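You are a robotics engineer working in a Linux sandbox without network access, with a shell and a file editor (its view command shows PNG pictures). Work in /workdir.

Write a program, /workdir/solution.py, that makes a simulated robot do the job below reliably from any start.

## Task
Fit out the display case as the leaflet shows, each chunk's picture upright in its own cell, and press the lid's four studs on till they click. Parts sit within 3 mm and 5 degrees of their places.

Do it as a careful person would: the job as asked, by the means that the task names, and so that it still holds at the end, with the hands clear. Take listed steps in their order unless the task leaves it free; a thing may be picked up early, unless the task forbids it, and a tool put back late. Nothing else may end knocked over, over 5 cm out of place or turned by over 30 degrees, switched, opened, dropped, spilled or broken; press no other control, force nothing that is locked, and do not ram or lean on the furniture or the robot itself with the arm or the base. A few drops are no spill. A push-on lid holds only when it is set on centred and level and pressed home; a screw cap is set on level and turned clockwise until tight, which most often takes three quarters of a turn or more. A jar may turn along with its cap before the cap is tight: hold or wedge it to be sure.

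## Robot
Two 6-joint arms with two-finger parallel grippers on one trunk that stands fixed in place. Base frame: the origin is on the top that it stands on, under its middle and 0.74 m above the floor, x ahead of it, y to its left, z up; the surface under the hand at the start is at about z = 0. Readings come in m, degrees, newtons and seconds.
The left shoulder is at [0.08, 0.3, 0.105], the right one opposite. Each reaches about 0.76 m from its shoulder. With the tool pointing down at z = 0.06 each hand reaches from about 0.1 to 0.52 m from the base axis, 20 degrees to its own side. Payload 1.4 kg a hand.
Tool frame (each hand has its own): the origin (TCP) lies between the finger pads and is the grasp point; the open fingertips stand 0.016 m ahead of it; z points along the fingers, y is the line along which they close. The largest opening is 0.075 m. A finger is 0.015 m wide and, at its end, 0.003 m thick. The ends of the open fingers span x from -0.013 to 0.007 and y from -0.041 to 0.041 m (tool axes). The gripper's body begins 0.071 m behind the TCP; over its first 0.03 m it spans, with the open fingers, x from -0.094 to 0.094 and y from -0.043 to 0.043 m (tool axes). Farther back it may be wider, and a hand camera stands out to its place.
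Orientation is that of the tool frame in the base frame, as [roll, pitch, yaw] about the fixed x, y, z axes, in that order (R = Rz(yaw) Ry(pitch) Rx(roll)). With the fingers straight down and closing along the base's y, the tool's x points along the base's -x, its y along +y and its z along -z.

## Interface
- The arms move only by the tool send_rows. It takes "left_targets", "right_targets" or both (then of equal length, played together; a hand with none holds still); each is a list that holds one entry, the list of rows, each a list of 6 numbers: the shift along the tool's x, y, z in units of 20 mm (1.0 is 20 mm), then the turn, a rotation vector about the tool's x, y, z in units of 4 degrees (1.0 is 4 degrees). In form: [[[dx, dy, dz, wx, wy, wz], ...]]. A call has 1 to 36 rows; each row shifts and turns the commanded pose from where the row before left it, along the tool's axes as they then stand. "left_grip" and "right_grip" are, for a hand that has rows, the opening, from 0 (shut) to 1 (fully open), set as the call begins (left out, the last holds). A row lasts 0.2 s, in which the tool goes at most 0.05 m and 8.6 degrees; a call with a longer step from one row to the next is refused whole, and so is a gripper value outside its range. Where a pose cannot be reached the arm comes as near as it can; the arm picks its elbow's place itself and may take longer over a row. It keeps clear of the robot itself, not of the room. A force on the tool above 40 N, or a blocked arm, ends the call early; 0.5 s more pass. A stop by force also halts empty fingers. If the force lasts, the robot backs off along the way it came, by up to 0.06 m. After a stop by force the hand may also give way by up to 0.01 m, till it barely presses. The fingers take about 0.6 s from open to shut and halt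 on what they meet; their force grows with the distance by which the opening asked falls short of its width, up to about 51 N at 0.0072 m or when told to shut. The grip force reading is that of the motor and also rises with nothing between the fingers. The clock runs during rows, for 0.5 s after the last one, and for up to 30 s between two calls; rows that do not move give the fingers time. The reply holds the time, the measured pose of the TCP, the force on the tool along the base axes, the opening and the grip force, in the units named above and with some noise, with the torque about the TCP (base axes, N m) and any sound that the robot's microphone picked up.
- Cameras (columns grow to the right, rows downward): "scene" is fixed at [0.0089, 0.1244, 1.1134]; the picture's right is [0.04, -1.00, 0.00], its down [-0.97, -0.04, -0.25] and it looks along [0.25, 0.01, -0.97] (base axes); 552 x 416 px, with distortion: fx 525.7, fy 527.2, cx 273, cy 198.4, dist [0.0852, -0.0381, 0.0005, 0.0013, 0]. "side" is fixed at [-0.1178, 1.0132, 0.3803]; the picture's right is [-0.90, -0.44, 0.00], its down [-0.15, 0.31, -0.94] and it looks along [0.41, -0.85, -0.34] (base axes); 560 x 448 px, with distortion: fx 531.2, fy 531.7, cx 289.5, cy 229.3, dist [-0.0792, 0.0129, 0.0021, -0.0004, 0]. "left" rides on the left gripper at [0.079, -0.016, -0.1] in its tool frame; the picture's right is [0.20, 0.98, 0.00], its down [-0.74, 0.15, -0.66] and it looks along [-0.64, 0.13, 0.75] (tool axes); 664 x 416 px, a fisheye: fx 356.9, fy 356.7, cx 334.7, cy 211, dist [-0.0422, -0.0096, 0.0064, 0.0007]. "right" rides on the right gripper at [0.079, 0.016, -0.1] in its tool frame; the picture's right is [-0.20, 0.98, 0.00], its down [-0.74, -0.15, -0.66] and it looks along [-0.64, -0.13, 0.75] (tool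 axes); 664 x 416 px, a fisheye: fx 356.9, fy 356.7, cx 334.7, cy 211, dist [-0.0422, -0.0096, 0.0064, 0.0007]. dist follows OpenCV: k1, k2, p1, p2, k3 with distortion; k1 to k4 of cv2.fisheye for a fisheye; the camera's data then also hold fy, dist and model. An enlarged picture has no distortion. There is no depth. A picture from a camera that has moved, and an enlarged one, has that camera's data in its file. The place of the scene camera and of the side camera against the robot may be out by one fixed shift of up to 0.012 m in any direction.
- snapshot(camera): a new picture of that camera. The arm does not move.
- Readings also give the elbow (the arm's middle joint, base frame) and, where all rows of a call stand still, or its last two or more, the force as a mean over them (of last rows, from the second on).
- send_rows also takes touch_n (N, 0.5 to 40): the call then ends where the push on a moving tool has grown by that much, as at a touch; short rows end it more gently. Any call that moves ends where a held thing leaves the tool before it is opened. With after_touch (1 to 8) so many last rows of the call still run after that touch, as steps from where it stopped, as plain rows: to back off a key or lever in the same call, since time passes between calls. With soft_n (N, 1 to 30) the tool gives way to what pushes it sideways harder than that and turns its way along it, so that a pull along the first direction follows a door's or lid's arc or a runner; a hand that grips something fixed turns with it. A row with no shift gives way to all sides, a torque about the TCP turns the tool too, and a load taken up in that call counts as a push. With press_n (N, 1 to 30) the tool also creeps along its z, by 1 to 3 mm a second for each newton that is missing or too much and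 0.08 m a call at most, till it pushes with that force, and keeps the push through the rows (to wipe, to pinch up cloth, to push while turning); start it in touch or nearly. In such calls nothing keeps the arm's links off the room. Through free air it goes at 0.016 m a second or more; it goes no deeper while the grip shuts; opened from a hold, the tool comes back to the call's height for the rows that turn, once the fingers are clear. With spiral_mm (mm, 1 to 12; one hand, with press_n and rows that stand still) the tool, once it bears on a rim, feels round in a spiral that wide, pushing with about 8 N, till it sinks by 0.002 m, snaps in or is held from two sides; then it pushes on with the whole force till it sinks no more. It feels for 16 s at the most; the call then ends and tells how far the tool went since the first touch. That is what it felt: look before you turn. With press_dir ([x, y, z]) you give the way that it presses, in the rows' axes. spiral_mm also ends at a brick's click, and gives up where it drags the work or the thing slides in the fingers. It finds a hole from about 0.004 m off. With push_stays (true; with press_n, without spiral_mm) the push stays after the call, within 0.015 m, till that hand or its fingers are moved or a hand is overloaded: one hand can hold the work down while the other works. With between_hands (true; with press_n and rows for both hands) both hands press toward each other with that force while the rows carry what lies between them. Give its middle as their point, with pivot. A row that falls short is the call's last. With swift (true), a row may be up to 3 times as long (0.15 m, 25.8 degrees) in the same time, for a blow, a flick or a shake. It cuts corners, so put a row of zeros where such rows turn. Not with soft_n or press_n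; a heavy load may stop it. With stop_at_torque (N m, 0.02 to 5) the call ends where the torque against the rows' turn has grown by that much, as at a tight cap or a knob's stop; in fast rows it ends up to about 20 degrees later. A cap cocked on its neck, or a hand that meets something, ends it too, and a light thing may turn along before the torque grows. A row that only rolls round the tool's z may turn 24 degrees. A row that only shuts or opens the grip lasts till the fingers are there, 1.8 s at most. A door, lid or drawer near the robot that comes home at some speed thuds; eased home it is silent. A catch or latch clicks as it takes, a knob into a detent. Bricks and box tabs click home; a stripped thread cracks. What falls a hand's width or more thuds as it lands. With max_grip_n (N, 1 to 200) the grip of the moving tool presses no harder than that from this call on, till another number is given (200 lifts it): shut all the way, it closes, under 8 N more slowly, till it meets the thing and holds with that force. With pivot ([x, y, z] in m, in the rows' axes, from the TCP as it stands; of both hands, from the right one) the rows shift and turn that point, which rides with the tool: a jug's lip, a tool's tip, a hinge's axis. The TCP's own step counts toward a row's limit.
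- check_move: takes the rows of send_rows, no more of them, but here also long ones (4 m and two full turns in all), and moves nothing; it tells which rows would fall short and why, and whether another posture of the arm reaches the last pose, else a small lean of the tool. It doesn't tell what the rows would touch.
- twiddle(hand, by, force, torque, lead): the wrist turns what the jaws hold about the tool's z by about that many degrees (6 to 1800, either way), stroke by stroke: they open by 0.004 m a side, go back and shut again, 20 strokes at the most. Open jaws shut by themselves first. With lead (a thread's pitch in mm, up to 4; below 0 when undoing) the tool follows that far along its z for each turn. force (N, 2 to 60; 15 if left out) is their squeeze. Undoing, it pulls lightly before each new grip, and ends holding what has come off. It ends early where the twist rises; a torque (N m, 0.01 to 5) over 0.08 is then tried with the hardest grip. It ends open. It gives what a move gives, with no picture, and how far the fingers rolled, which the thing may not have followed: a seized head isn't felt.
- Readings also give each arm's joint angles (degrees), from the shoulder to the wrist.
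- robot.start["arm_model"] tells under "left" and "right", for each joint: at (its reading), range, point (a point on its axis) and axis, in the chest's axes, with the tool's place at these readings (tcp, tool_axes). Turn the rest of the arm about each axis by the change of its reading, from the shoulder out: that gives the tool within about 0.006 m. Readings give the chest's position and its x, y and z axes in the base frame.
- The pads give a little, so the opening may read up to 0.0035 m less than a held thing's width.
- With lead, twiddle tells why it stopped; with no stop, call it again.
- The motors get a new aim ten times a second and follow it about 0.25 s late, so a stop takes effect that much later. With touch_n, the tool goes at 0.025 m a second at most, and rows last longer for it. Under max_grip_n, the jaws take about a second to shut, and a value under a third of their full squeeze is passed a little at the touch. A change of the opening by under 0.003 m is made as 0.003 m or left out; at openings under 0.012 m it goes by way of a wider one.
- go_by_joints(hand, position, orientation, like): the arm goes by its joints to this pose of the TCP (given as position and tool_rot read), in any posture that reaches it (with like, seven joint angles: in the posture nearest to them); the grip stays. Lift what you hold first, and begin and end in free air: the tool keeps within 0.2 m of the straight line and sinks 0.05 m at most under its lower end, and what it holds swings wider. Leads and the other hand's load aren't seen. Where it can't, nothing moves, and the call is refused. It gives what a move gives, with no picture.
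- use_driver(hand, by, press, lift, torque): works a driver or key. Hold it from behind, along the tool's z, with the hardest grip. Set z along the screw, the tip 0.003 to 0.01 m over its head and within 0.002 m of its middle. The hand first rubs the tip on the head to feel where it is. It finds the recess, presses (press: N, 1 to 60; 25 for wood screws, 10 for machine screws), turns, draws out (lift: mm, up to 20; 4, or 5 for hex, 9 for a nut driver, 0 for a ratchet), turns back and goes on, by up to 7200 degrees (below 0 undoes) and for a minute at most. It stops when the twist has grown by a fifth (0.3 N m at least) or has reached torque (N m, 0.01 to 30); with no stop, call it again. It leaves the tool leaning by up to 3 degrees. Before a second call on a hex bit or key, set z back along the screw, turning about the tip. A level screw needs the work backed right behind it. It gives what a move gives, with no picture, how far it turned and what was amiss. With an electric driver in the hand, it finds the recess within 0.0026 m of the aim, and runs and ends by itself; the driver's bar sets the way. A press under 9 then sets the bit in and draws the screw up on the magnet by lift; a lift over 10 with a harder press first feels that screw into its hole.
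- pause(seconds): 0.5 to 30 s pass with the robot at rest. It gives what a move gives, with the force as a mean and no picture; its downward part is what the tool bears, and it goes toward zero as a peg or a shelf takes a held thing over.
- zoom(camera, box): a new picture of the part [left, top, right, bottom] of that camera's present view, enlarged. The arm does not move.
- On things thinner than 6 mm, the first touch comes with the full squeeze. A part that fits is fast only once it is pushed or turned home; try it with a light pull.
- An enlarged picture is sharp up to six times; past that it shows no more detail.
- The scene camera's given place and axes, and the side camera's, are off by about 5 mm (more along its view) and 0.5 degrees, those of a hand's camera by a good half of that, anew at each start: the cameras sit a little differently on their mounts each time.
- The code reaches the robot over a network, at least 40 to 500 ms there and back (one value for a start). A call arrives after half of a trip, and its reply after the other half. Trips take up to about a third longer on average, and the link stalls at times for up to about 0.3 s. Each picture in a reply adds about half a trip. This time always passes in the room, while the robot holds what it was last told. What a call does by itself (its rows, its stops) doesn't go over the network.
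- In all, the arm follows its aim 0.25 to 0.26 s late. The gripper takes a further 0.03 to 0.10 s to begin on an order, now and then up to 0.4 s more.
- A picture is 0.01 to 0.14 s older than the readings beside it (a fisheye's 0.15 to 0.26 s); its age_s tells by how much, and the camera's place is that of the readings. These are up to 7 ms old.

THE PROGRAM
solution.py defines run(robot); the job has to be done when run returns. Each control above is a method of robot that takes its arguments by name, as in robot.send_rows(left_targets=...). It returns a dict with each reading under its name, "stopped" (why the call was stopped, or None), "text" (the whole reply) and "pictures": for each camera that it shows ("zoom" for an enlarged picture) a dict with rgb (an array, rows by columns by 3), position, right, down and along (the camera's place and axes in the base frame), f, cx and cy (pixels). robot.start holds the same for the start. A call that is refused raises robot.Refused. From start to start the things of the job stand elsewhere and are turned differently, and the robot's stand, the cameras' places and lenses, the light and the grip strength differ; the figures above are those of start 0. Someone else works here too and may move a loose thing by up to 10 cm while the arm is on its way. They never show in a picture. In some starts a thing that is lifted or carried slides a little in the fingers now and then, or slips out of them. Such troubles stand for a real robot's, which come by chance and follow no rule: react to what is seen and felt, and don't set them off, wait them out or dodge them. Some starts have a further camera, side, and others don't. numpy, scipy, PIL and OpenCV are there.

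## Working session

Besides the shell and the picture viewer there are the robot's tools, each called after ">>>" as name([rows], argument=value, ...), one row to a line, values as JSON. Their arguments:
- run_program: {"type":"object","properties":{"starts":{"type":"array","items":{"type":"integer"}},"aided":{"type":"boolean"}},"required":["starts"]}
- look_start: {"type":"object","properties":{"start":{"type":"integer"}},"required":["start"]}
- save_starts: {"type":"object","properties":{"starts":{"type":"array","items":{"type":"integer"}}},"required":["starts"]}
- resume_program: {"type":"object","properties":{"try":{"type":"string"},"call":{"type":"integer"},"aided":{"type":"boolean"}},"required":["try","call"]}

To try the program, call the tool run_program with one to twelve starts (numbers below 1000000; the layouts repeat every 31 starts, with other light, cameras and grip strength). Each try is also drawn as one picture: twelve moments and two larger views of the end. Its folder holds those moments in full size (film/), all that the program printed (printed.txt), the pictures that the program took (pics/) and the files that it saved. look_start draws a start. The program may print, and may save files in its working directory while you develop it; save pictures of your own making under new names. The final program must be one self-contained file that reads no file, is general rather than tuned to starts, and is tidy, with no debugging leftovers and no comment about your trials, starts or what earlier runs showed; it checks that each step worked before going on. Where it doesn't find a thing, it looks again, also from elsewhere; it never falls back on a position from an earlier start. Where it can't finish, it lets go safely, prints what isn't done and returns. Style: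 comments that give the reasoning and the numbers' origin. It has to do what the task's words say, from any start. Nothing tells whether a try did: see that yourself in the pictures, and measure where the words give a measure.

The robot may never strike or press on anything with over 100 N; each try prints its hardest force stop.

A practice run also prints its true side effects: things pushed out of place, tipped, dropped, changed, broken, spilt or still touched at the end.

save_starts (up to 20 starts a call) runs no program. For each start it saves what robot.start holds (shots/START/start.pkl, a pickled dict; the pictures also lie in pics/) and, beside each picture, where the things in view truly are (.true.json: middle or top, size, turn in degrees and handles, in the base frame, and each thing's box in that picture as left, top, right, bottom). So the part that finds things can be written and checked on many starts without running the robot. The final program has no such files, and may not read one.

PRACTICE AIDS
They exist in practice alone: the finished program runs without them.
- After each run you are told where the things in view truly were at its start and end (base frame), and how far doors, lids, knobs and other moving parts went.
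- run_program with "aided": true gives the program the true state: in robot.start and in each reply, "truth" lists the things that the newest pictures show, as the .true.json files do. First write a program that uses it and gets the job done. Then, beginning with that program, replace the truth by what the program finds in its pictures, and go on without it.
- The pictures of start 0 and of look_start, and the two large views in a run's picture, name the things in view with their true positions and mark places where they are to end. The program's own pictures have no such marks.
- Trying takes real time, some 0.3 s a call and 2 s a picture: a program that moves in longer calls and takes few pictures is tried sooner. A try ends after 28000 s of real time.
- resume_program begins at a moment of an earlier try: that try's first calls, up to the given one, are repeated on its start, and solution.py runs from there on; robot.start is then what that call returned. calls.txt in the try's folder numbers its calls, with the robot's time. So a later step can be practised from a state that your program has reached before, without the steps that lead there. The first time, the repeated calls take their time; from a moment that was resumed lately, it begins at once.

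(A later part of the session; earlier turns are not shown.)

```bash
cd /workdir && grep -n "def clearance" -A22 src/30_shapes.py; cat src/55_hand.py; cat ch2.py; cat st.py
```

```text
73:    def clearance(self, T, points):
74-        """A lower bound of each point's distance from the shape at pose T."""
75-        local = carry(inverse(T), points)
76-        distance = np.maximum(self.low - local, local - self.high).max(-1)
77-        near = distance < 0.07
78-        distance[near] = (self.faces[..., :3] @ local[near].T + self.faces[..., 3:]).max(1).min(0)
79-        return distance
80-
81-    def outline(self, picture, T, others):
82-        """Edge points that show in the picture: places, pixel normals, and the step in tint across each."""
83-        X, uv, normal = edge_pixels(picture, T, self.edges)
84-        keep = picture.inside(uv)
85-        edges, X, uv, normal = self.edges[keep], X[keep], uv[keep], normal[keep]
86-        scene = [(self, T)] + list(others)
87-        distance = np.linalg.norm(X, axis=1)
88-        _, materials, faces = map(np.array, zip(*(cast(scene, picture.rays(uv + side * normal)) for side in (-1.5, 1.5))))
89-        step = tint_step(materials, (materials != MAT) & (faces @ picture.T[2, :3] < 0.3), behind_sheet(others, X))
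90-        keep = (cast(scene, unit(X))[0] > distance - 1.5 * MM) & (materials != HIDING).all(0) & step.any(1)
91-        return edges[keep, :3], normal[keep], step[keep]
92-
93-    def fit(self, picture, guess, cov, others):
94-        return fit_edges(picture, self, guess, cov, others)
95-
# ---------------------------------------------------------------- the hand
# Tool frame, millimetres. A finger's edge toward the camera is straight; the other one slants.
# Each level: z, x of the slanting edge, thickness.

FINGER_LEVELS = [(15.5, -5.5, 3), (-12, -31, 8), (-34, -51, 17), (-47, -92, 23), (-55, -92, 26)]
FINGER_EDGE, WIDEST = 7, 0.075
MOUNTS = {"left": nudge([0.079, -0.016, -0.1, -0.5997, -0.488, 1.3039]),        # the cameras, as designed
          "right": nudge([0.079, 0.016, -0.1, -0.515, -0.6326, 1.69])}


def finger_corners(gap, side, extra=0.0):
    """A finger's four corners at each level, grown by extra millimetres."""
    inner = gap / 2 / MM
    return np.array([box((x - 1.4 * extra, FINGER_EDGE + extra),
                         (side * (inner - extra / 2), side * (inner + thickness + extra)), (z + extra,))
                     for z, x, thickness in FINGER_LEVELS])


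@functools.lru_cache(None)
def hand_shape(gap):
    pieces = [box((-95, 10), (-50, 50), (-86, -51)), box((-75, -14), (-30, 30), (-190, -86)),
              box((66, 104), (-34, 34), (-128, -93)), box((-14, 70), (-22, 22), (-140, -105))]
    for side in -1, 1:
        levels = finger_corners(gap, side, 1.2)
        pieces += [np.vstack(pair) for pair in zip(levels, levels[1:])]
    return Shape([(points, HIDING) for points in pieces])


def hand_balls(side, gap):
    """The hand as balls (x, y, z, radius): bare points on the fingers' ends, with room to spare elsewhere."""
    balls = [(0.085, MOUNTS[side][1, 3], -0.11, 0.019), (0.05, 0, -0.12, 0.016), (0.015, 0, -0.125, 0.016)]
    balls += [(x, y, -0.069, 0.024) for x in (-0.08, -0.043, -0.006) for y in (-0.033, 0, 0.033)]
    balls += [(-0.0445, 0, z, 0.036) for z in (-0.11, -0.14, -0.17)]
    for finger in -1, 1:
        levels = finger_corners(gap, finger)
        for k, radius, count in (0, 0.0, 7), (1, 2 * MM, 3), (2, 5 * MM, 3):
            points = np.linspace(levels[k], levels[k + 1], count)[k > 0:].reshape(-1, 3)
            balls += [(*point, radius) for point in points]
    return np.array(balls)


def limb_balls(side, q):
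    """Upper arm, forearm and wrist motors as balls: centres (... x n x 3) and radii."""
    joints = skeleton(side, q)
    motor = joints[..., 3, :] + (about(2, q[..., 0]) @ about(1, q[..., 1:4].sum(-1)))[..., 0] * -0.065
    shares = np.array([(1 - far, far, 0) for far in (0.2, 0.4, 0.6, 0.8, 1)] + [(0, 1 - far, far) for far in (0.3, 0.65, 1)])
    centres = [shares @ joints[..., :3, :], motor[..., None, :], (motor + joints[..., 2, :] - joints[..., 3, :])[..., None, :]]
    return np.concatenate(centres, -2), np.array([0.034, 0.036, 0.036, 0.04, 0.07, 0.06, 0.05, 0.045, 0.045, 0.025])


class FingerOutline:
    """The open fingers as their own camera sees them; fitting it tells how the camera sits on the hand."""

    roughness = Shape.roughness

    def __init__(self, gap):
        g = gap / 2 / MM
        strokes = [((7, g + 20.34, -42), (7, g + 10.32, -18)), ((7, g + 6.81, -7), (7, g + 3.44, 12)),
                   ((7, g + 2.2, 15.48), (7, g + 0.5, 15.48)), ((-10.32, g, 10), (-38.51, g + 1.5, -22))]
        one = np.vstack([line(np.array(a) * MM, np.array(b) * MM, pitch * MM)
                         for (a, b), pitch in zip(strokes, (1.9, 1.4, 0.4, 1.9))])
        self.edges = np.vstack([one, one * [1, -1, 1, 1, -1, 1]])
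        self.steps = np.outer(np.repeat([1, -1], len(one)), [-0.05, -0.2, 0.6])

    def outline(self, picture, T, others):
        _, uv, normal = edge_pixels(picture, T, self.edges)
        keep = picture.inside(uv)
        return self.edges[keep, :3], normal[keep], self.steps[keep]


# ch2.py prefix.. : true displacement of chunks relative to the case by the lid stage and the stud stage
import pickle,sys,glob
import numpy as np
CH='red yellow blue pink green black orange purple'.split()
N=np.array([((k%4-1.5)*68+1j*(0.5-k//4)*62) for k in range(8)])
def state(D):
    c=D['display case'][0]; z=lambda t:(t['centre'][0]+1j*t['centre'][1])*1000
    S=D['short divider']; pts=np.array([z(t) for t in S+D['long divider']+[c]]); m=pts.mean()
    y0=np.radians(c['yaw']); loc=(pts-m)*np.exp(-1j*y0); dy=(loc.imag*loc.real).sum()/(loc.real**2).sum()
    y=y0+0.7*dy
    return (np.array([z(D[k+' painted chunk'][0]) for k in CH])-m)*np.exp(-1j*y)-N,m,np.degrees(y)
for pre in sys.argv[1:]:
  for d in sorted(glob.glob('runs/%s*'%pre)):
    try: f=open(d+'/meas.pkl','rb')
    except Exception: continue
    D={}; S={}
    while 1:
        try: m=pickle.load(f)
        except EOFError: break
        E={}
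        for t in m['truth'] or []: E.setdefault(t['name'],[]).append(t)
        D.update({k:v for k,v in E.items() if len(v)>=len(D.get(k,[]))})
        k='a' if m['name']=='lid' else 'b' if m['name']=='pin' else None
        if k and k not in S: S[k]=state(D)
    if 'b' not in S: continue
    S['c']=state(D); a,b,c=S['a'],S['b'],S['c']
    print(d[5:].ljust(13),'before %.1f | lid moved %.1f (case %.1f %+.1f) | studs moved %.1f (case %.1f %+.1f) | end %.1f'%(abs(a[0]).max(),np.sort(abs(b[0]-a[0]))[-4:].mean(),abs(b[1]-a[1]),b[2]-a[2],np.sort(abs(c[0]-b[0]))[-4:].mean(),abs(c[1]-b[1]),c[2]-b[2],abs(c[0]).max()))
# restore(run, n) -> job at setback n
from dev import *
import dev
class R: Refused=KeyError
def restore(run,n):
    d=pickle.load(open(f'runs/{run}/state{n}.pkl','rb')); r=R(); r.start=pickle.load(open(f'runs/{run}/over.pkl','rb'))['start']
    job=Job(r); M=job.belief.members
    for m,s in zip(M,d['S']):
        for k,v in s.items(): setattr(m,k,(None if v is None else job.belief if v==-1 else M[v]) if k in('parent','load') else v)
        if 'lie_name' in s: m.lie=getattr(m,s['lie_name']); m.shape=m.lie.shape
    job.belief.cov,job.mat,job.truth=d['cov'],d['mat'],d['truth']; job.regroup(); job.front_known=True
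    return job
def dry(job):
    np.set_printoptions(precision=3,suppress=True,linewidth=200)
    for a in job.arms:
        def fol(path,step=0,gap=None,free=True,a=a):
            print('follow',a.side,len(path),(path[-1]/DEG).round()); a.q=path[-1]-a.misreading(path[-1])
        a.follow=fol; a.allows=lambda *x:True
    return job.arms
```

```bash
cd /workdir && cat exp/trace.py exp/e5.py
```

```text
import pickle, time, os
LIMIT=3300
np.set_printoptions(precision=2, suppress=True, linewidth=250)
U_=np.r_[[MM]*3,[DEG]*3]
_st={'n':0,'t0':time.time(),'calls':0,'pics':[]}
def log(*a):
    with open('log.txt','a') as f: print('%4d %3d'%(time.time()-_st['t0'],_st['calls']),*a,file=f)
def trace(kind,*a):
    if time.time()-_st['t0']>LIMIT: raise TimeoutError('too long')
    if kind=='send':
        side,n,opt,r=a; _st['calls']+=1; _st['truth']=r.get('truth',_st.get('truth'))
        extra=[l for l in r['text'].split('\n') if not l.startswith(('left_','right_','clock','chest','left joints','right joints'))]
        log('  send',side[0],n,{k:(round(v,2) if isinstance(v,float) else v) for k,v in opt.items() if k!='press_dir'},np.array(r[side+'_position'])/MM,'F',r.get(side+'_mean force',r[side+'_contact_force']),'gap',r[side+'_finger_gap'],r['stopped'] or '',*extra)
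    elif kind=='overview':
        job,m=a; d=dict(m.__dict__); d['rgb']=np.clip(m.rgb,0,255).astype('uint8')
        pickle.dump({'start':job.robot.start,'q':[x.q for x in job.arms],'mos':d,'mat':job.mat},open('over.pkl','wb'))
    elif kind=='setback':
        dump(a[1])
        import traceback; log('SETBACK#%d'%_st['dumps'],a[0],'@',' '.join(f.name for f in traceback.extract_tb(__import__('sys').exc_info()[2])[1:]))
    elif kind=='left':
        job,part,seat=a; t=''
        c=tr('disp'); key=part.name[:5] if part not in job.studs+[job.lid] else 'press' if part in job.studs else 'clear'
        key='red' if key.startswith('red') else key
        if c and tr(key):
            C=standing(*c[0][0][:2],c[0][1]*DEG)@inverse(job.case.T)@part.site.T@seat; b=min(tr(key),key=lambda x:length(x[0]-C[:3,3]))
            t='TRUE %s yaw %.0f tilt %s'%((carry(inverse(C),b[0])/MM).round(1),(b[1]-yaw_of(C)/DEG+90)%180-90,b[2])
        log('LEFT',part.name,(as_six(inverse(seat)@inverse(part.site.T)@part.T)/U_).round(1),'max %.1f'%(np.abs(job.off_seat(part,seat)).max()/MM),t)
    elif kind=='found':
        job,t=a
        if t.handled: log('FOUND',t.name,[k for k in ('upright','flat','on_side','on_head','cornered') if getattr(t,k,0) is t.lie],carry(t.T,t.shape.middle)/MM,'z',t.T[:3,2],'x',t.T[:3,0],'TRUE',sorted(tr(t.name[:3] if t not in job.studs else 'press'),key=lambda x:length(x[0]-t.T[:3,3]))[:1])
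    elif kind=='measured':
        job,thing,cam,fit,doubt=a; arm=cam.parent
        if arm in job.arms:
            with open('meas.pkl','ab') as f: pickle.dump(dict(n=_st['n'],name=thing.name,side=arm.side,q=arm.q,load=arm.load and arm.load.name,held=job.hand_of(thing) is arm,parent=getattr(thing.parent,'name',None),G=fit.T,info=fit.information,pull=fit.pull,guess=inverse(cam.T)@thing.T,doubt=doubt,T=thing.T,cam=cam.local,err=arm.error.copy(),truth=_st.get('truth'),share=fit.share,F=arm.reply[arm.side+'_contact_force']),f)
    elif kind=='picture':
        _st['calls']+=1; a[0].n=len(_st['pics']); _st['pics'].append(0)
    elif kind=='fit':
        thing,pics,guess,cov,fit,others=a; _st['n']+=1
        log('  fit#%d'%_st['n'],thing.name,pics[0].camera,len(pics),'share %.2f n %d'%(fit.share,fit.count),'d',as_six(inverse(guess)@fit.T)/U_,'sd',np.sqrt(np.diag(fit.cov))/U_)
        ims=[]
        for pic in pics:
            im=np.ascontiguousarray((255*(np.clip(pic.rgb[...,::-1],0,255)/255)**0.75).astype('uint8'))
            for T,col in ((guess,(0,0,255)),(fit.T,(0,255,255))):
                if isinstance(thing.shape,Chunk): X=np.vstack([circle(.0135,.019,30),line((-.007,-.0106,.019),(.007,-.0106,.019),2*MM)[:,:3]])
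                else: X=thing.shape.outline(pic,T,others)[0] if T is fit.T else thing.shape.corners
                for uv in pic.project(carry(T,X)): cv2.circle(im,tuple(np.int32(np.clip(uv,-1e4,1e4)*16)),9,col,-1,cv2.LINE_AA,4)
            if pic.width>700:
                c=np.clip(pic.project(fit.T[:3,3]).astype(int)-[300,220],0,[pic.width-600,pic.height-440]); im=im[c[1]:c[1]+440,c[0]:c[0]+600]
            ims.append(cv2.imencode('.jpg',im,[1,88])[1])
        with open('fits.pkl','ab') as f: pickle.dump((_st['n'],thing.name,ims,[getattr(p,'n',0) if p.width<700 else -1 for p in pics],guess,fit.T,cov,[({k:getattr(getattr(s,'knob',s),k) for k in ('faces','materials','middle','radius')} if s is not LID else None,T) for s,T in others if length(carry(T,s.middle)-fit.T[:3,3])<s.radius+thing.shape.radius+.15],fit.share),f)
    else: log(kind,*a)
def dump(job):
    M=job.belief.members; idx=lambda m: None if m is None else -1 if m is job.belief else M.index(m)
    S=[{k:(idx(v) if k in('parent','load') else v) for k,v in m.__dict__.items() if k in('parent','load','local','error','q','gap','known','fitted','command','reading','handled','shunned')} for m in M]
    for s,m in zip(S,M):
        if getattr(m,'lie',None): s['lie_name']=[k for k in ('upright','flat','on_side','on_head','cornered') if getattr(m,k,0) is m.lie][0]
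    _st['dumps']=_st.get('dumps',0)+1
    pickle.dump({'S':S,'cov':job.belief.cov,'mat':job.mat,'truth':_st.get('truth')},open('state%d.pkl'%_st['dumps'],'wb'))
def tr(name): return [(t['centre'],t['yaw'],t['tilt']) for t in _st['truth'] or [] if t['name'].startswith(name)]
import traceback
_run=run
def verdict(robot):
    T=robot.snapshot(camera='scene').get('truth') or []
    c=[t for t in T if t['name'].startswith('disp')]
    if not c: return log('END no case in view')
    C=standing(*c[0]['centre'][:2],c[0]['yaw']*DEG); out=[]
    for k,col in enumerate(CHUNKS):
        for t in T:
            if t['name'].startswith(col):
                d=carry(inverse(C),np.array(t['centre']))[:2]-[(k%4-1.5)*CELL_PITCH,(0.5-k//4)*ROW_PITCH]
                out.append('%s %.1f/%d'%(col[:2],length(d)/MM,(t['yaw']-c[0]['yaw']+180)%360-180))
    log('END',*out)
def run(robot):
    try: _run(robot); verdict(robot); log('DONE')
    except Exception: log(traceback.format_exc())
```

```bash
cd /workdir && grep -n "SETBACK\|FOUND\|LEFT stud\|LEFT lid\|plan stud\|heard" runs/052_start104/log.txt | sed 's/  */ /g' | cut -c1-260 | head -70
```

```text
432: 885 255 SETBACK#1 the black chunk was not where it had been @ install place fetch take sight_part sight expect
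657:1147 375 LEFT lid [ 0. 0. 11.5 0. 0. 0. ] max 11.5 TRUE [-0.9 -1.1 12.5] yaw 0 tilt 0
658:1147 375 plan stud 1 at [ 0.41 0.32 -0. ] taking 0.00 direct 0.00 left tilt 0 None
707:1206 406 LEFT stud 1 [ 0.1 -0.2 1.8 -1.6 -0.5 -0. ] max 2.0 TRUE [ 0.3 1.5 10.5] yaw -64 tilt 0
717:1223 414 send l 7 {'press_n': 30} [284.1 33.7 62.1] F [-4.53, -0.8, 23.54] gap 0.0 heard: snap
720:1226 416 plan stud 2 at [ 0.54 0.54 -0. ] taking 1.29 direct 1.94 left tilt 25 None
731:1243 426 send l 17 {} [397. 391. 113.1] F [1.4, 0.3, -0.2] gap 0.0 stopped in row 9 (left hand): the held thing left the tool; the commanded pose is now the measured one heard: thud stopped in row 9 (left hand): the held thing left the tool; the commanded 
732:1243 426 SETBACK#2 the left arm was held up @ install place bring travel follow
767:1252 434 FOUND stud 2 ['on_side'] [371.2 456.12 8. ] z [-0.37 0.93 0. ] x [-0. 0. -1.] TRUE [([0.359, 0.459, 0.009], 151.0, 131)]
813:1259 436 FOUND stud 2 ['on_side'] [374.22 460.58 8. ] z [-0.01 1. -0. ] x [ 0. -0. -1.] TRUE [([0.359, 0.459, 0.009], 151.0, 131)]
825:1262 437 FOUND stud 2 ['on_side'] [373.36 461. 8.01] z [ 0.8 0.6 -0. ] x [-0. -0. -1.] TRUE [([0.359, 0.459, 0.009], 151.0, 131)]
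826:1262 437 SETBACK#3 the stud 2 was not where it had been @ install place fetch drag_clear sight_part expect
827:1265 437 plan stud 2 at [0.37 0.46 0.01] taking 1.38 direct inf left tilt 0 [0.4 0.28]
891:1303 459 FOUND stud 2 ['on_side'] [392.44 270.93 8. ] z [-0.53 -0.85 0. ] x [-0. -0. -1.] TRUE [([0.385, 0.277, 0.009], -139.0, 135)]
892:1305 459 plan stud 2 at [0.4 0.28 0.01] taking 0.32 direct inf left tilt 0 [0.4 0.32]
896:1309 461 SETBACK#4 the stud 2 was not where it had been @ install place fetch take sight_part sight expect
897:1309 461 plan stud 2 at [0.39 0.28 0.01] taking 1.62 direct 1.62 left tilt 25 None
911:1314 464 FOUND stud 2 ['upright'] [394.47 275.14 8. ] z [-0. 0. 1.] x [-0.04 -1. 0. ] TRUE [([0.385, 0.277, 0.009], -139.0, 135)]
912:1314 464 SETBACK#5 the stud 2 was not where it had been @ install place fetch take sight_part expect
913:1315 464 plan stud 2 at [0.39 0.28 0. ] taking 0.00 direct 0.00 left tilt 0 None
963:1369 491 LEFT stud 2 [ 3.6 3.3 -7.3 1. -1.3 -0. ] max 7.5 TRUE [ 20. 19.6 -31.5] yaw -12 tilt 180
1028:1375 493 FOUND stud 2 ['upright'] [333.52 275.5 8. ] z [ 0. -0. 1.] x [ 1. 0. -0.] TRUE [([0.324, 0.274, 0.008], -106.0, 180)]
1029:1375 493 SETBACK#6 the stud 2 was not where it had been @ install press_home sight_part sight expect
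1043:1379 496 FOUND stud 2 ['on_head'] [333.83 274.41 8.01] z [-0. 0. -1.] x [-1. -0. 0.] TRUE [([0.324, 0.274, 0.008], -106.0, 180)]
1044:1379 496 SETBACK#7 the stud 2 was not where it had been @ install press_home sight_part expect
1045:1379 496 SETBACK#8 no hand can press the stud 2 @ install press_home
1046:1379 496 SETBACK#9 no hand can press the stud 2 @ install press_home
1047:1379 496 SETBACK#10 no hand can press the stud 2 @ install press_home
1048:1379 496 SETBACK#11 no hand can press the stud 2 @ install press_home
1049:1379 496 SETBACK#12 no hand can press the stud 2 @ install press_home
1050:1379 496 SETBACK#13 no hand can press the stud 2 @ install press_home
1051:1379 496 SETBACK#14 no hand can press the stud 2 @ install press_home
1052:1379 496 SETBACK#15 no hand can press the stud 2 @ install press_home
1053:1379 496 SETBACK#16 no hand can press the stud 2 @ install press_home
1054:1379 496 SETBACK#17 no hand can press the stud 2 @ install press_home
```

```bash
cd /workdir && sed -n 720,732p runs/052_start104/log.txt | sed 's/ sd .*//; s/  */ /g' | cut -c1-170; sed -n 826,970p runs/052_start104/log.txt | grep -v "fit#.* stud 2 scene" | sed 's/ sd .*//; s/  */ /g' | cut -c1-150; grep -n "^STUD\|^PIN\|class Turned" -A3 src/40_models.py src/30_shapes.py | head -40
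```

```text
1226 416 plan stud 2 at [ 0.54 0.54 -0. ] taking 1.29 direct 1.94 left tilt 25 None
1229 417 send l 28 {'left_grip': 0.43} [493.8 525.7 94.6] F [-2.37, -1.88, -1.29] gap 0.032 
1230 418 fit#271 stud 2 left 1 share 0.97 n 70 d [ 0.29 -0.39 -2.17 -0.05 0.18 -1.89]
1231 419 send l 8 {} [520.5 529.9 36.6] F [0.36, 0.1, -0.17] gap 0.032 
1232 420 fit#272 stud 2 left 1 share 0.93 n 69 d [ 1.29 -0.43 -1.03 0.05 -0.01 -2.35]
1233 421 fit#273 stud 2 left 1 share 0.95 n 87 d [ 0.02 0.09 -0.28 0.15 0.06 -0.78]
1234 422 send l 6 {} [528.5 533.5 19.9] F [-1.63, -0.84, -0.06] gap 0.032 
1235 423 send l 4 {} [528.4 533.3 19.8] F [-0.2, -0.11, 0.27] gap 0.032 
1235 423 at grasp [-0.61 -0.4 -1.06 0.08 -0.02 0.19]
1237 424 send l 5 {'left_grip': 0.0} [528.4 533.7 18.9] F [-0.97, -0.5, 0.54] gap 0.0146 
1240 425 send l 10 {} [496.2 522.7 90.2] F [0.07, -0.18, -0.87] gap 0.0146 
1243 426 send l 17 {} [397. 391. 113.1] F [1.4, 0.3, -0.2] gap 0.0 stopped in row 9 (left hand): the held thing left the tool; the commanded pose is now the measured one 
1243 426 SETBACK#2 the left arm was held up @ install place bring travel follow
1262 437 SETBACK#3 the stud 2 was not where it had been @ install place fetch drag_clear sight_part expect
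1265 437 plan stud 2 at [0.37 0.46 0.01] taking 1.38 direct inf left tilt 0 [0.4 0.28]
1268 438 send l 14 {'left_grip': 0.25} [365.4 458.2 106.2] F [-1.53, -1.39, -0.7] gap 0.019 
1269 439 fit#362 stud 2 left 1 share 0.62 n 36 d [ 0.99 -0.35 -1.32 6.83 0.28 0.02]
1270 439 fit#363 stud 2 left 1 share 0.78 n 46 d [ 0.62 0.39 -1.32 13.39 0.24 0.14]
1271 440 send l 8 {} [364.2 453.7 42. ] F [0.49, 0.54, 1.0] gap 0.019 
1272 441 fit#364 stud 2 left 1 share 0.68 n 34 d [ 2.79 0.68 -1.63 0.88 0.55 -0.02]
1272 442 fit#365 stud 2 left 1 share 0.60 n 33 d [-0.48 0.12 1.15 0.66 -0.22 0.02]
1272 442 fit#366 stud 2 left 1 share 0.60 n 33 d [-0.32 0.16 1.27 0.68 -0.19 0.03]
1274 443 send l 7 {} [362.9 454.5 18.4] F [0.1, 0.17, 0.73] gap 0.019 
1274 443 at grasp [ 0.49 -0.11 -0.93 0.11 -0.12 0.15]
1275 444 send l 5 {'left_grip': 0.0} [362.9 454.3 17.9] F [0.19, 0.13, 1.03] gap 0.0148 
1279 445 send l 11 {} [365.1 455.2 100.9] F [-0.23, -0.01, -1.18] gap 0.0148 
1284 446 send l 14 {} [385.8 280.9 106.4] F [-0.25, 0.04, -0.73] gap 0.0148 
1285 447 fit#367 stud 2 left 1 share 0.47 n 14 d [-1.12 0.42 2.19 -0.01 -0.24 0.01]
1285 447 fit#368 stud 2 left 1 share 0.77 n 27 d [15.15 2.63 11.89 0.07 -1.89 0.03]
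1285 447 in hand stud 2 [ 3.63 1. 14.31 -0.26 -91.68 -0.03]
1289 448 send l 14 {} [387.9 279.2 24. ] F [0.14, 0.38, 0.53] gap 0.0148 
1292 449 send l 7 {'press_n': 2} [388. 278.9 18.2] F [0.03, 0.02, 0.42] gap 0.0148 
1293 450 send l 5 {'left_grip': 0.43} [387.8 278.6 17. ] F [-1.19, -0.15, -0.03] gap 0.0318 
1294 451 send l 11 {} [389.9 280.1 102.1] F [0.44, 0.03, -0.77] gap 0.0318 
1296 452 send l 19 {} [296.9 340.3 156.8] F [0.23, -0.01, 1.2] gap 0.0318 
1303 459 FOUND stud 2 ['on_side'] [392.44 270.93 8. ] z [-0.53 -0.85 0. ] x [-0. -0. -1.] TRUE [([0.385, 0.277, 0.009], -139.0, 135)]
1305 459 plan stud 2 at [0.4 0.28 0.01] taking 0.32 direct inf left tilt 0 [0.4 0.32]
1308 460 send l 15 {'left_grip': 0.43} [384.9 273.4 105.9] F [-1.65, 0.42, -0.58] gap 0.0318 
1309 461 fit#412 stud 2 left 1 share 0.56 n 40 d [-0.02 -0.06 -5.31 0.6 0.44 0.09]
1309 461 fit#413 stud 2 left 1 share 0.86 n 62 d [ 6.16 -4.6 -6.84 -26.82 -0.31 -0.98]
1309 461 SETBACK#4 the stud 2 was not where it had been @ install place fetch take sight_part sight expect
1309 461 plan stud 2 at [0.39 0.28 0.01] taking 1.62 direct 1.62 left tilt 25 None
1312 462 send l 26 {'left_grip': 0.43} [379.8 248.5 92.8] F [0.87, -0.6, 0.21] gap 0.0318 
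1313 463 fit#414 stud 2 left 1 share 0.79 n 56 d [ 1.41 -0.46 -0.47 -6.08 0.11 -0.27]
1314 464 fit#415 stud 2 left 1 share 0.49 n 38 d [ 0.16 0.38 0.26 -0.13 0.03 -0.01]
1314 464 fit#416 stud 2 left 1 share 0.47 n 42 d [ 1.35 0.23 0.25 0.04 -0.06 -3.68]
1314 464 fit#417 stud 2 left 1 share 0.58 n 38 d [-1.28 -0.12 -0.23 -0.07 0.01 6.82]
1314 464 fit#418 stud 2 left 1 share 0.54 n 42 d [-0.06 0.13 0.26 -2.23 0.03 0. ]
1314 464 fit#419 stud 2 left 1 share 0.37 n 28 d [-0.22 -2.01 -0.15 -9.74 0.05 0.01]
1314 464 fit#420 stud 2 left 1 share 0.48 n 37 d [ 0.38 -0.47 0.1 1.66 0. -0.02]
1314 464 fit#421 stud 2 left 1 share 0.36 n 28 d [ 0.05 1.78 2.66 10.83 0.01 0.01]
1314 464 fit#422 stud 2 left 1 share 0.52 n 40 d [-0.33 -0.65 2.56 -2.68 0. -0.04]
1314 464 fit#423 stud 2 left 1 share 0.31 n 24 d [ 0.13 -0.36 2.7 -2.3 -0.01 0.01]
1314 464 fit#424 stud 2 left 1 share 0.39 n 31 d [1.15 0.2 0.11 2.36 0.08 0.06]
1314 464 fit#425 stud 2 left 1 share 0.39 n 30 d [-0.9 3.86 -0.42 18.7 0.06 0.03]
1314 464 FOUND stud 2 ['upright'] [394.47 275.14 8. ] z [-0. 0. 1.] x [-0.04 -1. 0. ] TRUE [([0.385, 0.277, 0.009], -139.0, 135)]
1314 464 SETBACK#5 the stud 2 was not where it had been @ install place fetch take sight_part expect
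1315 464 plan stud 2 at [0.39 0.28 0. ] taking 0.00 direct 0.00 left tilt 0 None
1318 465 send l 32 {'left_grip': 0.43} [386.6 277.9 105.1] F [0.75, -0.09, -0.02] gap 0.0318 
1319 466 fit#426 stud 2 left 1 share 0.59 n 39 d [-2.92 0.07 0.43 0.04 0.2 1.26]
1319 466 fit#427 stud 2 left 1 share 0.73 n 48 d [-4.77 -1.52 -4.89 -0.56 -0.37 21.98]
1320 467 send l 8 {} [385.7 277.1 38.6] F [-0.21, -0.16, 0.55] gap 0.0318 
1321 468 fit#428 stud 2 left 1 share 0.50 n 35 d [-2.44 -0.52 -0.85 -0.22 0.06 -4.12]
1321 468 fit#429 stud 2 left 1 share 0.71 n 48 d [ -9.32 -4.68 -15.25 -3.88 -0.55 -8.04]
1322 469 fit#430 stud 2 left 1 share 0.48 n 44 d [-0.85 0.6 -0.61 -0.11 -0.05 2.85]
1322 469 fit#431 stud 2 left 1 share 0.56 n 52 d [-3.41 -0.45 -5.63 -0.85 0.15 2.97]
1323 470 send l 7 {} [385.5 281.7 15.7] F [0.03, -0.37, 0.36] gap 0.0318 
1323 470 at grasp [ 0.27 -0.98 -0.08 0.02 0.2 -0.14]
1324 471 send l 5 {'left_grip': 0.0} [386. 281.9 15.6] F [-1.05, -0.19, -0.04] gap 0.0148 
1328 472 send l 11 {} [389.8 283.6 98.6] F [-0.28, -0.39, -1.1] gap 0.0148 
1330 473 send l 6 {} [310.7 293.7 103.1] F [1.15, 0.0, 0.3] gap 0.0148 
1331 474 fit#432 case left 1 share 0.92 n 424 d [ 0.2 1.88 2. 0.63 -0.09 0.4 ]
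1332 475 fit#433 pin left 1 share 0.84 n 37 d [ 0.09 -0.2 0.68 0.1 -0.01 0. ]
1332 475 fit#434 stud 2 left 1 share 0.41 n 20 d [-1.48 -1.81 -0.89 -0.33 -0.15 -0.03]
1332 475 fit#435 stud 2 left 1 share 0.50 n 25 d [-6.52 -4.72 -9.1 -2.22 2.38 0.36]
1332 475 in hand stud 2 [ 1.21 -0.14 18.44 -178.31 -23.99 -0.19]
1335 476 send l 5 {} [307.1 294.6 84. ] F [-0.14, -0.11, 0.03] gap 0.0148 
1335 477 fit#436 case left 1 share 0.89 n 402 d [-0.19 0.91 0.87 0.37 -0.04 0.11]
1336 478 fit#437 pin left 1 share 0.86 n 43 d [ 0.12 0.15 1.14 0.2 0.09 -0.01]
1336 478 fit#438 stud 2 left 1 share 0.45 n 22 d [-1.92 -1.63 -0.71 -0.26 0.72 -0.52]
1337 478 fit#439 stud 2 left 1 share 0.58 n 31 d [-5.97 -4.45 -7.73 -2.35 5.88 -0.34]
1337 478 in hand stud 2 [ -4.64 2.26 24.23 177.21 23.83 9.34]
1340 479 send l 14 {} [313.2 292.6 74.6] F [0.7, 0.4, 1.0] gap 0.0148 
1341 480 fit#440 case left 1 share 0.86 n 434 d [ 0.56 0.94 1.02 0.41 -0.15 0.14]
1342 481 fit#441 pin left 1 share 0.00 n 0 d [0. 0. 0. 0. 0. 0.]
1342 481 fit#442 stud 2 left 1 share 0.54 n 29 d [ 0.24 0.53 -0.15 0.33 -0.1 -0.44]
1342 481 fit#443 stud 2 left 1 share 0.52 n 27 d [-0.61 0.3 -1.89 0.95 -1.04 -0.43]
1342 481 in hand stud 2 [ -4.45 1.96 24.61 177.43 23.88 9.11]
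1342 481 line up [-0.83 0.48 10.82 0.05 0.08 0.3 ] 0.8684194810385466
1346 482 send l 14 {} [312. 291.3 75.4] F [-0.5, -0.2, 0.0] gap 0.0148 
1347 483 fit#444 case left 1 share 0.87 n 445 d [ 0.66 0.06 0.58 0.37 -0.11 -0.12]
1348 484 fit#445 pin left 1 share 0.00 n 0 d [0. 0. 0. 0. 0. 0.]
1348 484 fit#446 stud 2 left 1 share 0.53 n 28 d [-0.04 0.27 -0.12 0.66 -0.47 0.16]
1348 484 fit#447 stud 2 left 1 share 0.50 n 26 d [-0.78 -0.05 -1.62 0.9 -1.34 -0.62]
1348 484 in hand stud 2 [ -4.53 1.78 24.87 177.7 23.93 8.7 ]
1348 484 line up [-0.13 -0.54 11.04 0.3 -0.26 -0.11] 0.6297154663533003
1349 485 send l 4 {} [312.5 291.3 74.9] F [-0.93, -0.16, -0.27] gap 0.0148 
1354 486 send l 15 {'press_n': 3} [313.8 289.9 57.9] F [0.04, -0.04, 0.85] gap 0.0148 
1354 486 touch [ 1.64 1.85 -6.27 0.25 -0.64 -0.15]
1354 486 sought [ 1.64 1.85 -6.27 0.25 -0.64 -0.15]
1359 487 send l 7 {'press_n': 20} [314.4 288.9 55.5] F [-1.34, 4.2, 19.24] gap 0.0148 
1362 488 send l 12 {'touch_n': 0.5} [314.7 288.4 57. ] F [1.9, 1.4, 3.1] gap 0.0148 stopped in row 3 (left hand): the force on the tool changed by as 
1367 489 send l 5 {'left_grip': 0.43} [315.8 289.3 57. ] F [1.01, 0.7, 2.23] gap 0.0317 
1368 490 send l 7 {} [315.2 293.4 101.5] F [-0.09, -0.6, -0.58] gap 0.0318 
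1369 491 fit#448 case left 1 share 0.93 n 485 d [-0.45 -0.02 0.09 0.26 0.02 0.1 ]
1369 491 fit#449 stud 2 left 1 share 0.44 n 21 d [ 1.91 1. -0.23 -1.17 -2.76 0.46]
1369 491 fit#450 stud 2 left 1 share 0.49 n 24 d [ 3.94 2.01 4.61 0.41 -3.99 1.26]
1369 491 LEFT stud 2 [ 3.6 3.3 -7.3 1. -1.3 -0. ] max 7.5 TRUE [ 20. 19.6 -31.5] yaw -12 tilt 180
1370 492 send l 4 {'left_grip': 0.0} [309.5 295.1 100.6] F [-0.01, 0.21, -0.76] gap 0.0 
1371 493 fit#451 case left 1 share 0.89 n 400 d [ 0.62 -0.14 0.39 0.25 -0.02 -0.18]
1371 493 fit#452 stud 2 left 1 share 0.08 n 5 d [ 1.29 -5.1 -0.6 -0.76 -0.17 -0.02]
1371 493 fit#453 stud 2 left 1 share 0.24 n 16 d [ 8.72 -2.02 -0.78 -0.15 -0.31 1.17]
1372 493 fit#454 stud 2 left 1 share 0.13 n 8 d [ 4.63 -4.5 1.31 2.89 1.57 -0.06]
1372 493 fit#455 stud 2 left 1 share 0.77 n 51 d [ 0.82 -1.21 0.24 -0. -0.02 0.93]
1372 493 fit#456 stud 2 left 1 share 0.79 n 52 d [ 0.89 -1.2 0.27 0. -0.04 3.5 ]
src/40_models.py:6:PINS = rectangle(139.5 * MM, 65.5 * MM, RIM)
src/40_models.py-7-CELL_PITCH, ROW_PITCH = 68 * MM, 62 * MM
src/40_models.py-8-SLOT_SIDES = (-71.4, -64.6, -3.4, 3.4, 64.6, 71.4)      # mm; the same for the case's slots and the long divider's notches
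src/40_models.py-9-DIVIDER_HEIGHT, CHUNK_HEIGHT, LID_THICKNESS = 28 * MM, 19 * MM, 4 * MM
--
src/40_models.py:77:class Turned(Shape):
src/40_models.py-78-    """A part that is round about its z, from (radius, height) pairs in millimetres."""
src/40_models.py-79-
src/40_models.py-80-    def __init__(self, profile, material=BRASS, roughness=Shape.roughness):
--
src/40_models.py:266:STUD, PIN = Turned([(8, 0), (8, 13), (5, 16)]), Turned([(2.5, 0), (2.5, 10), (1.7, 11.5)])
src/40_models.py-267-LUMP = Turned([(16.5, 0), (16.5, 19)], STONE, 1.3 * MM)        # a chunk whose picture does not show
src/40_models.py-268-# The leaflet is a tent 0.42 m wide whose 0.3 m face leans back at 59 degrees; origin mid-foot, facing -x.
src/40_models.py-269-LEAFLET = Shape([(np.array([[x, y, z] for y in (-0.21, 0.21) for x, z in ((0, 0), (0.155, 0.257), (0.2, 0))]), PAPER)],
```

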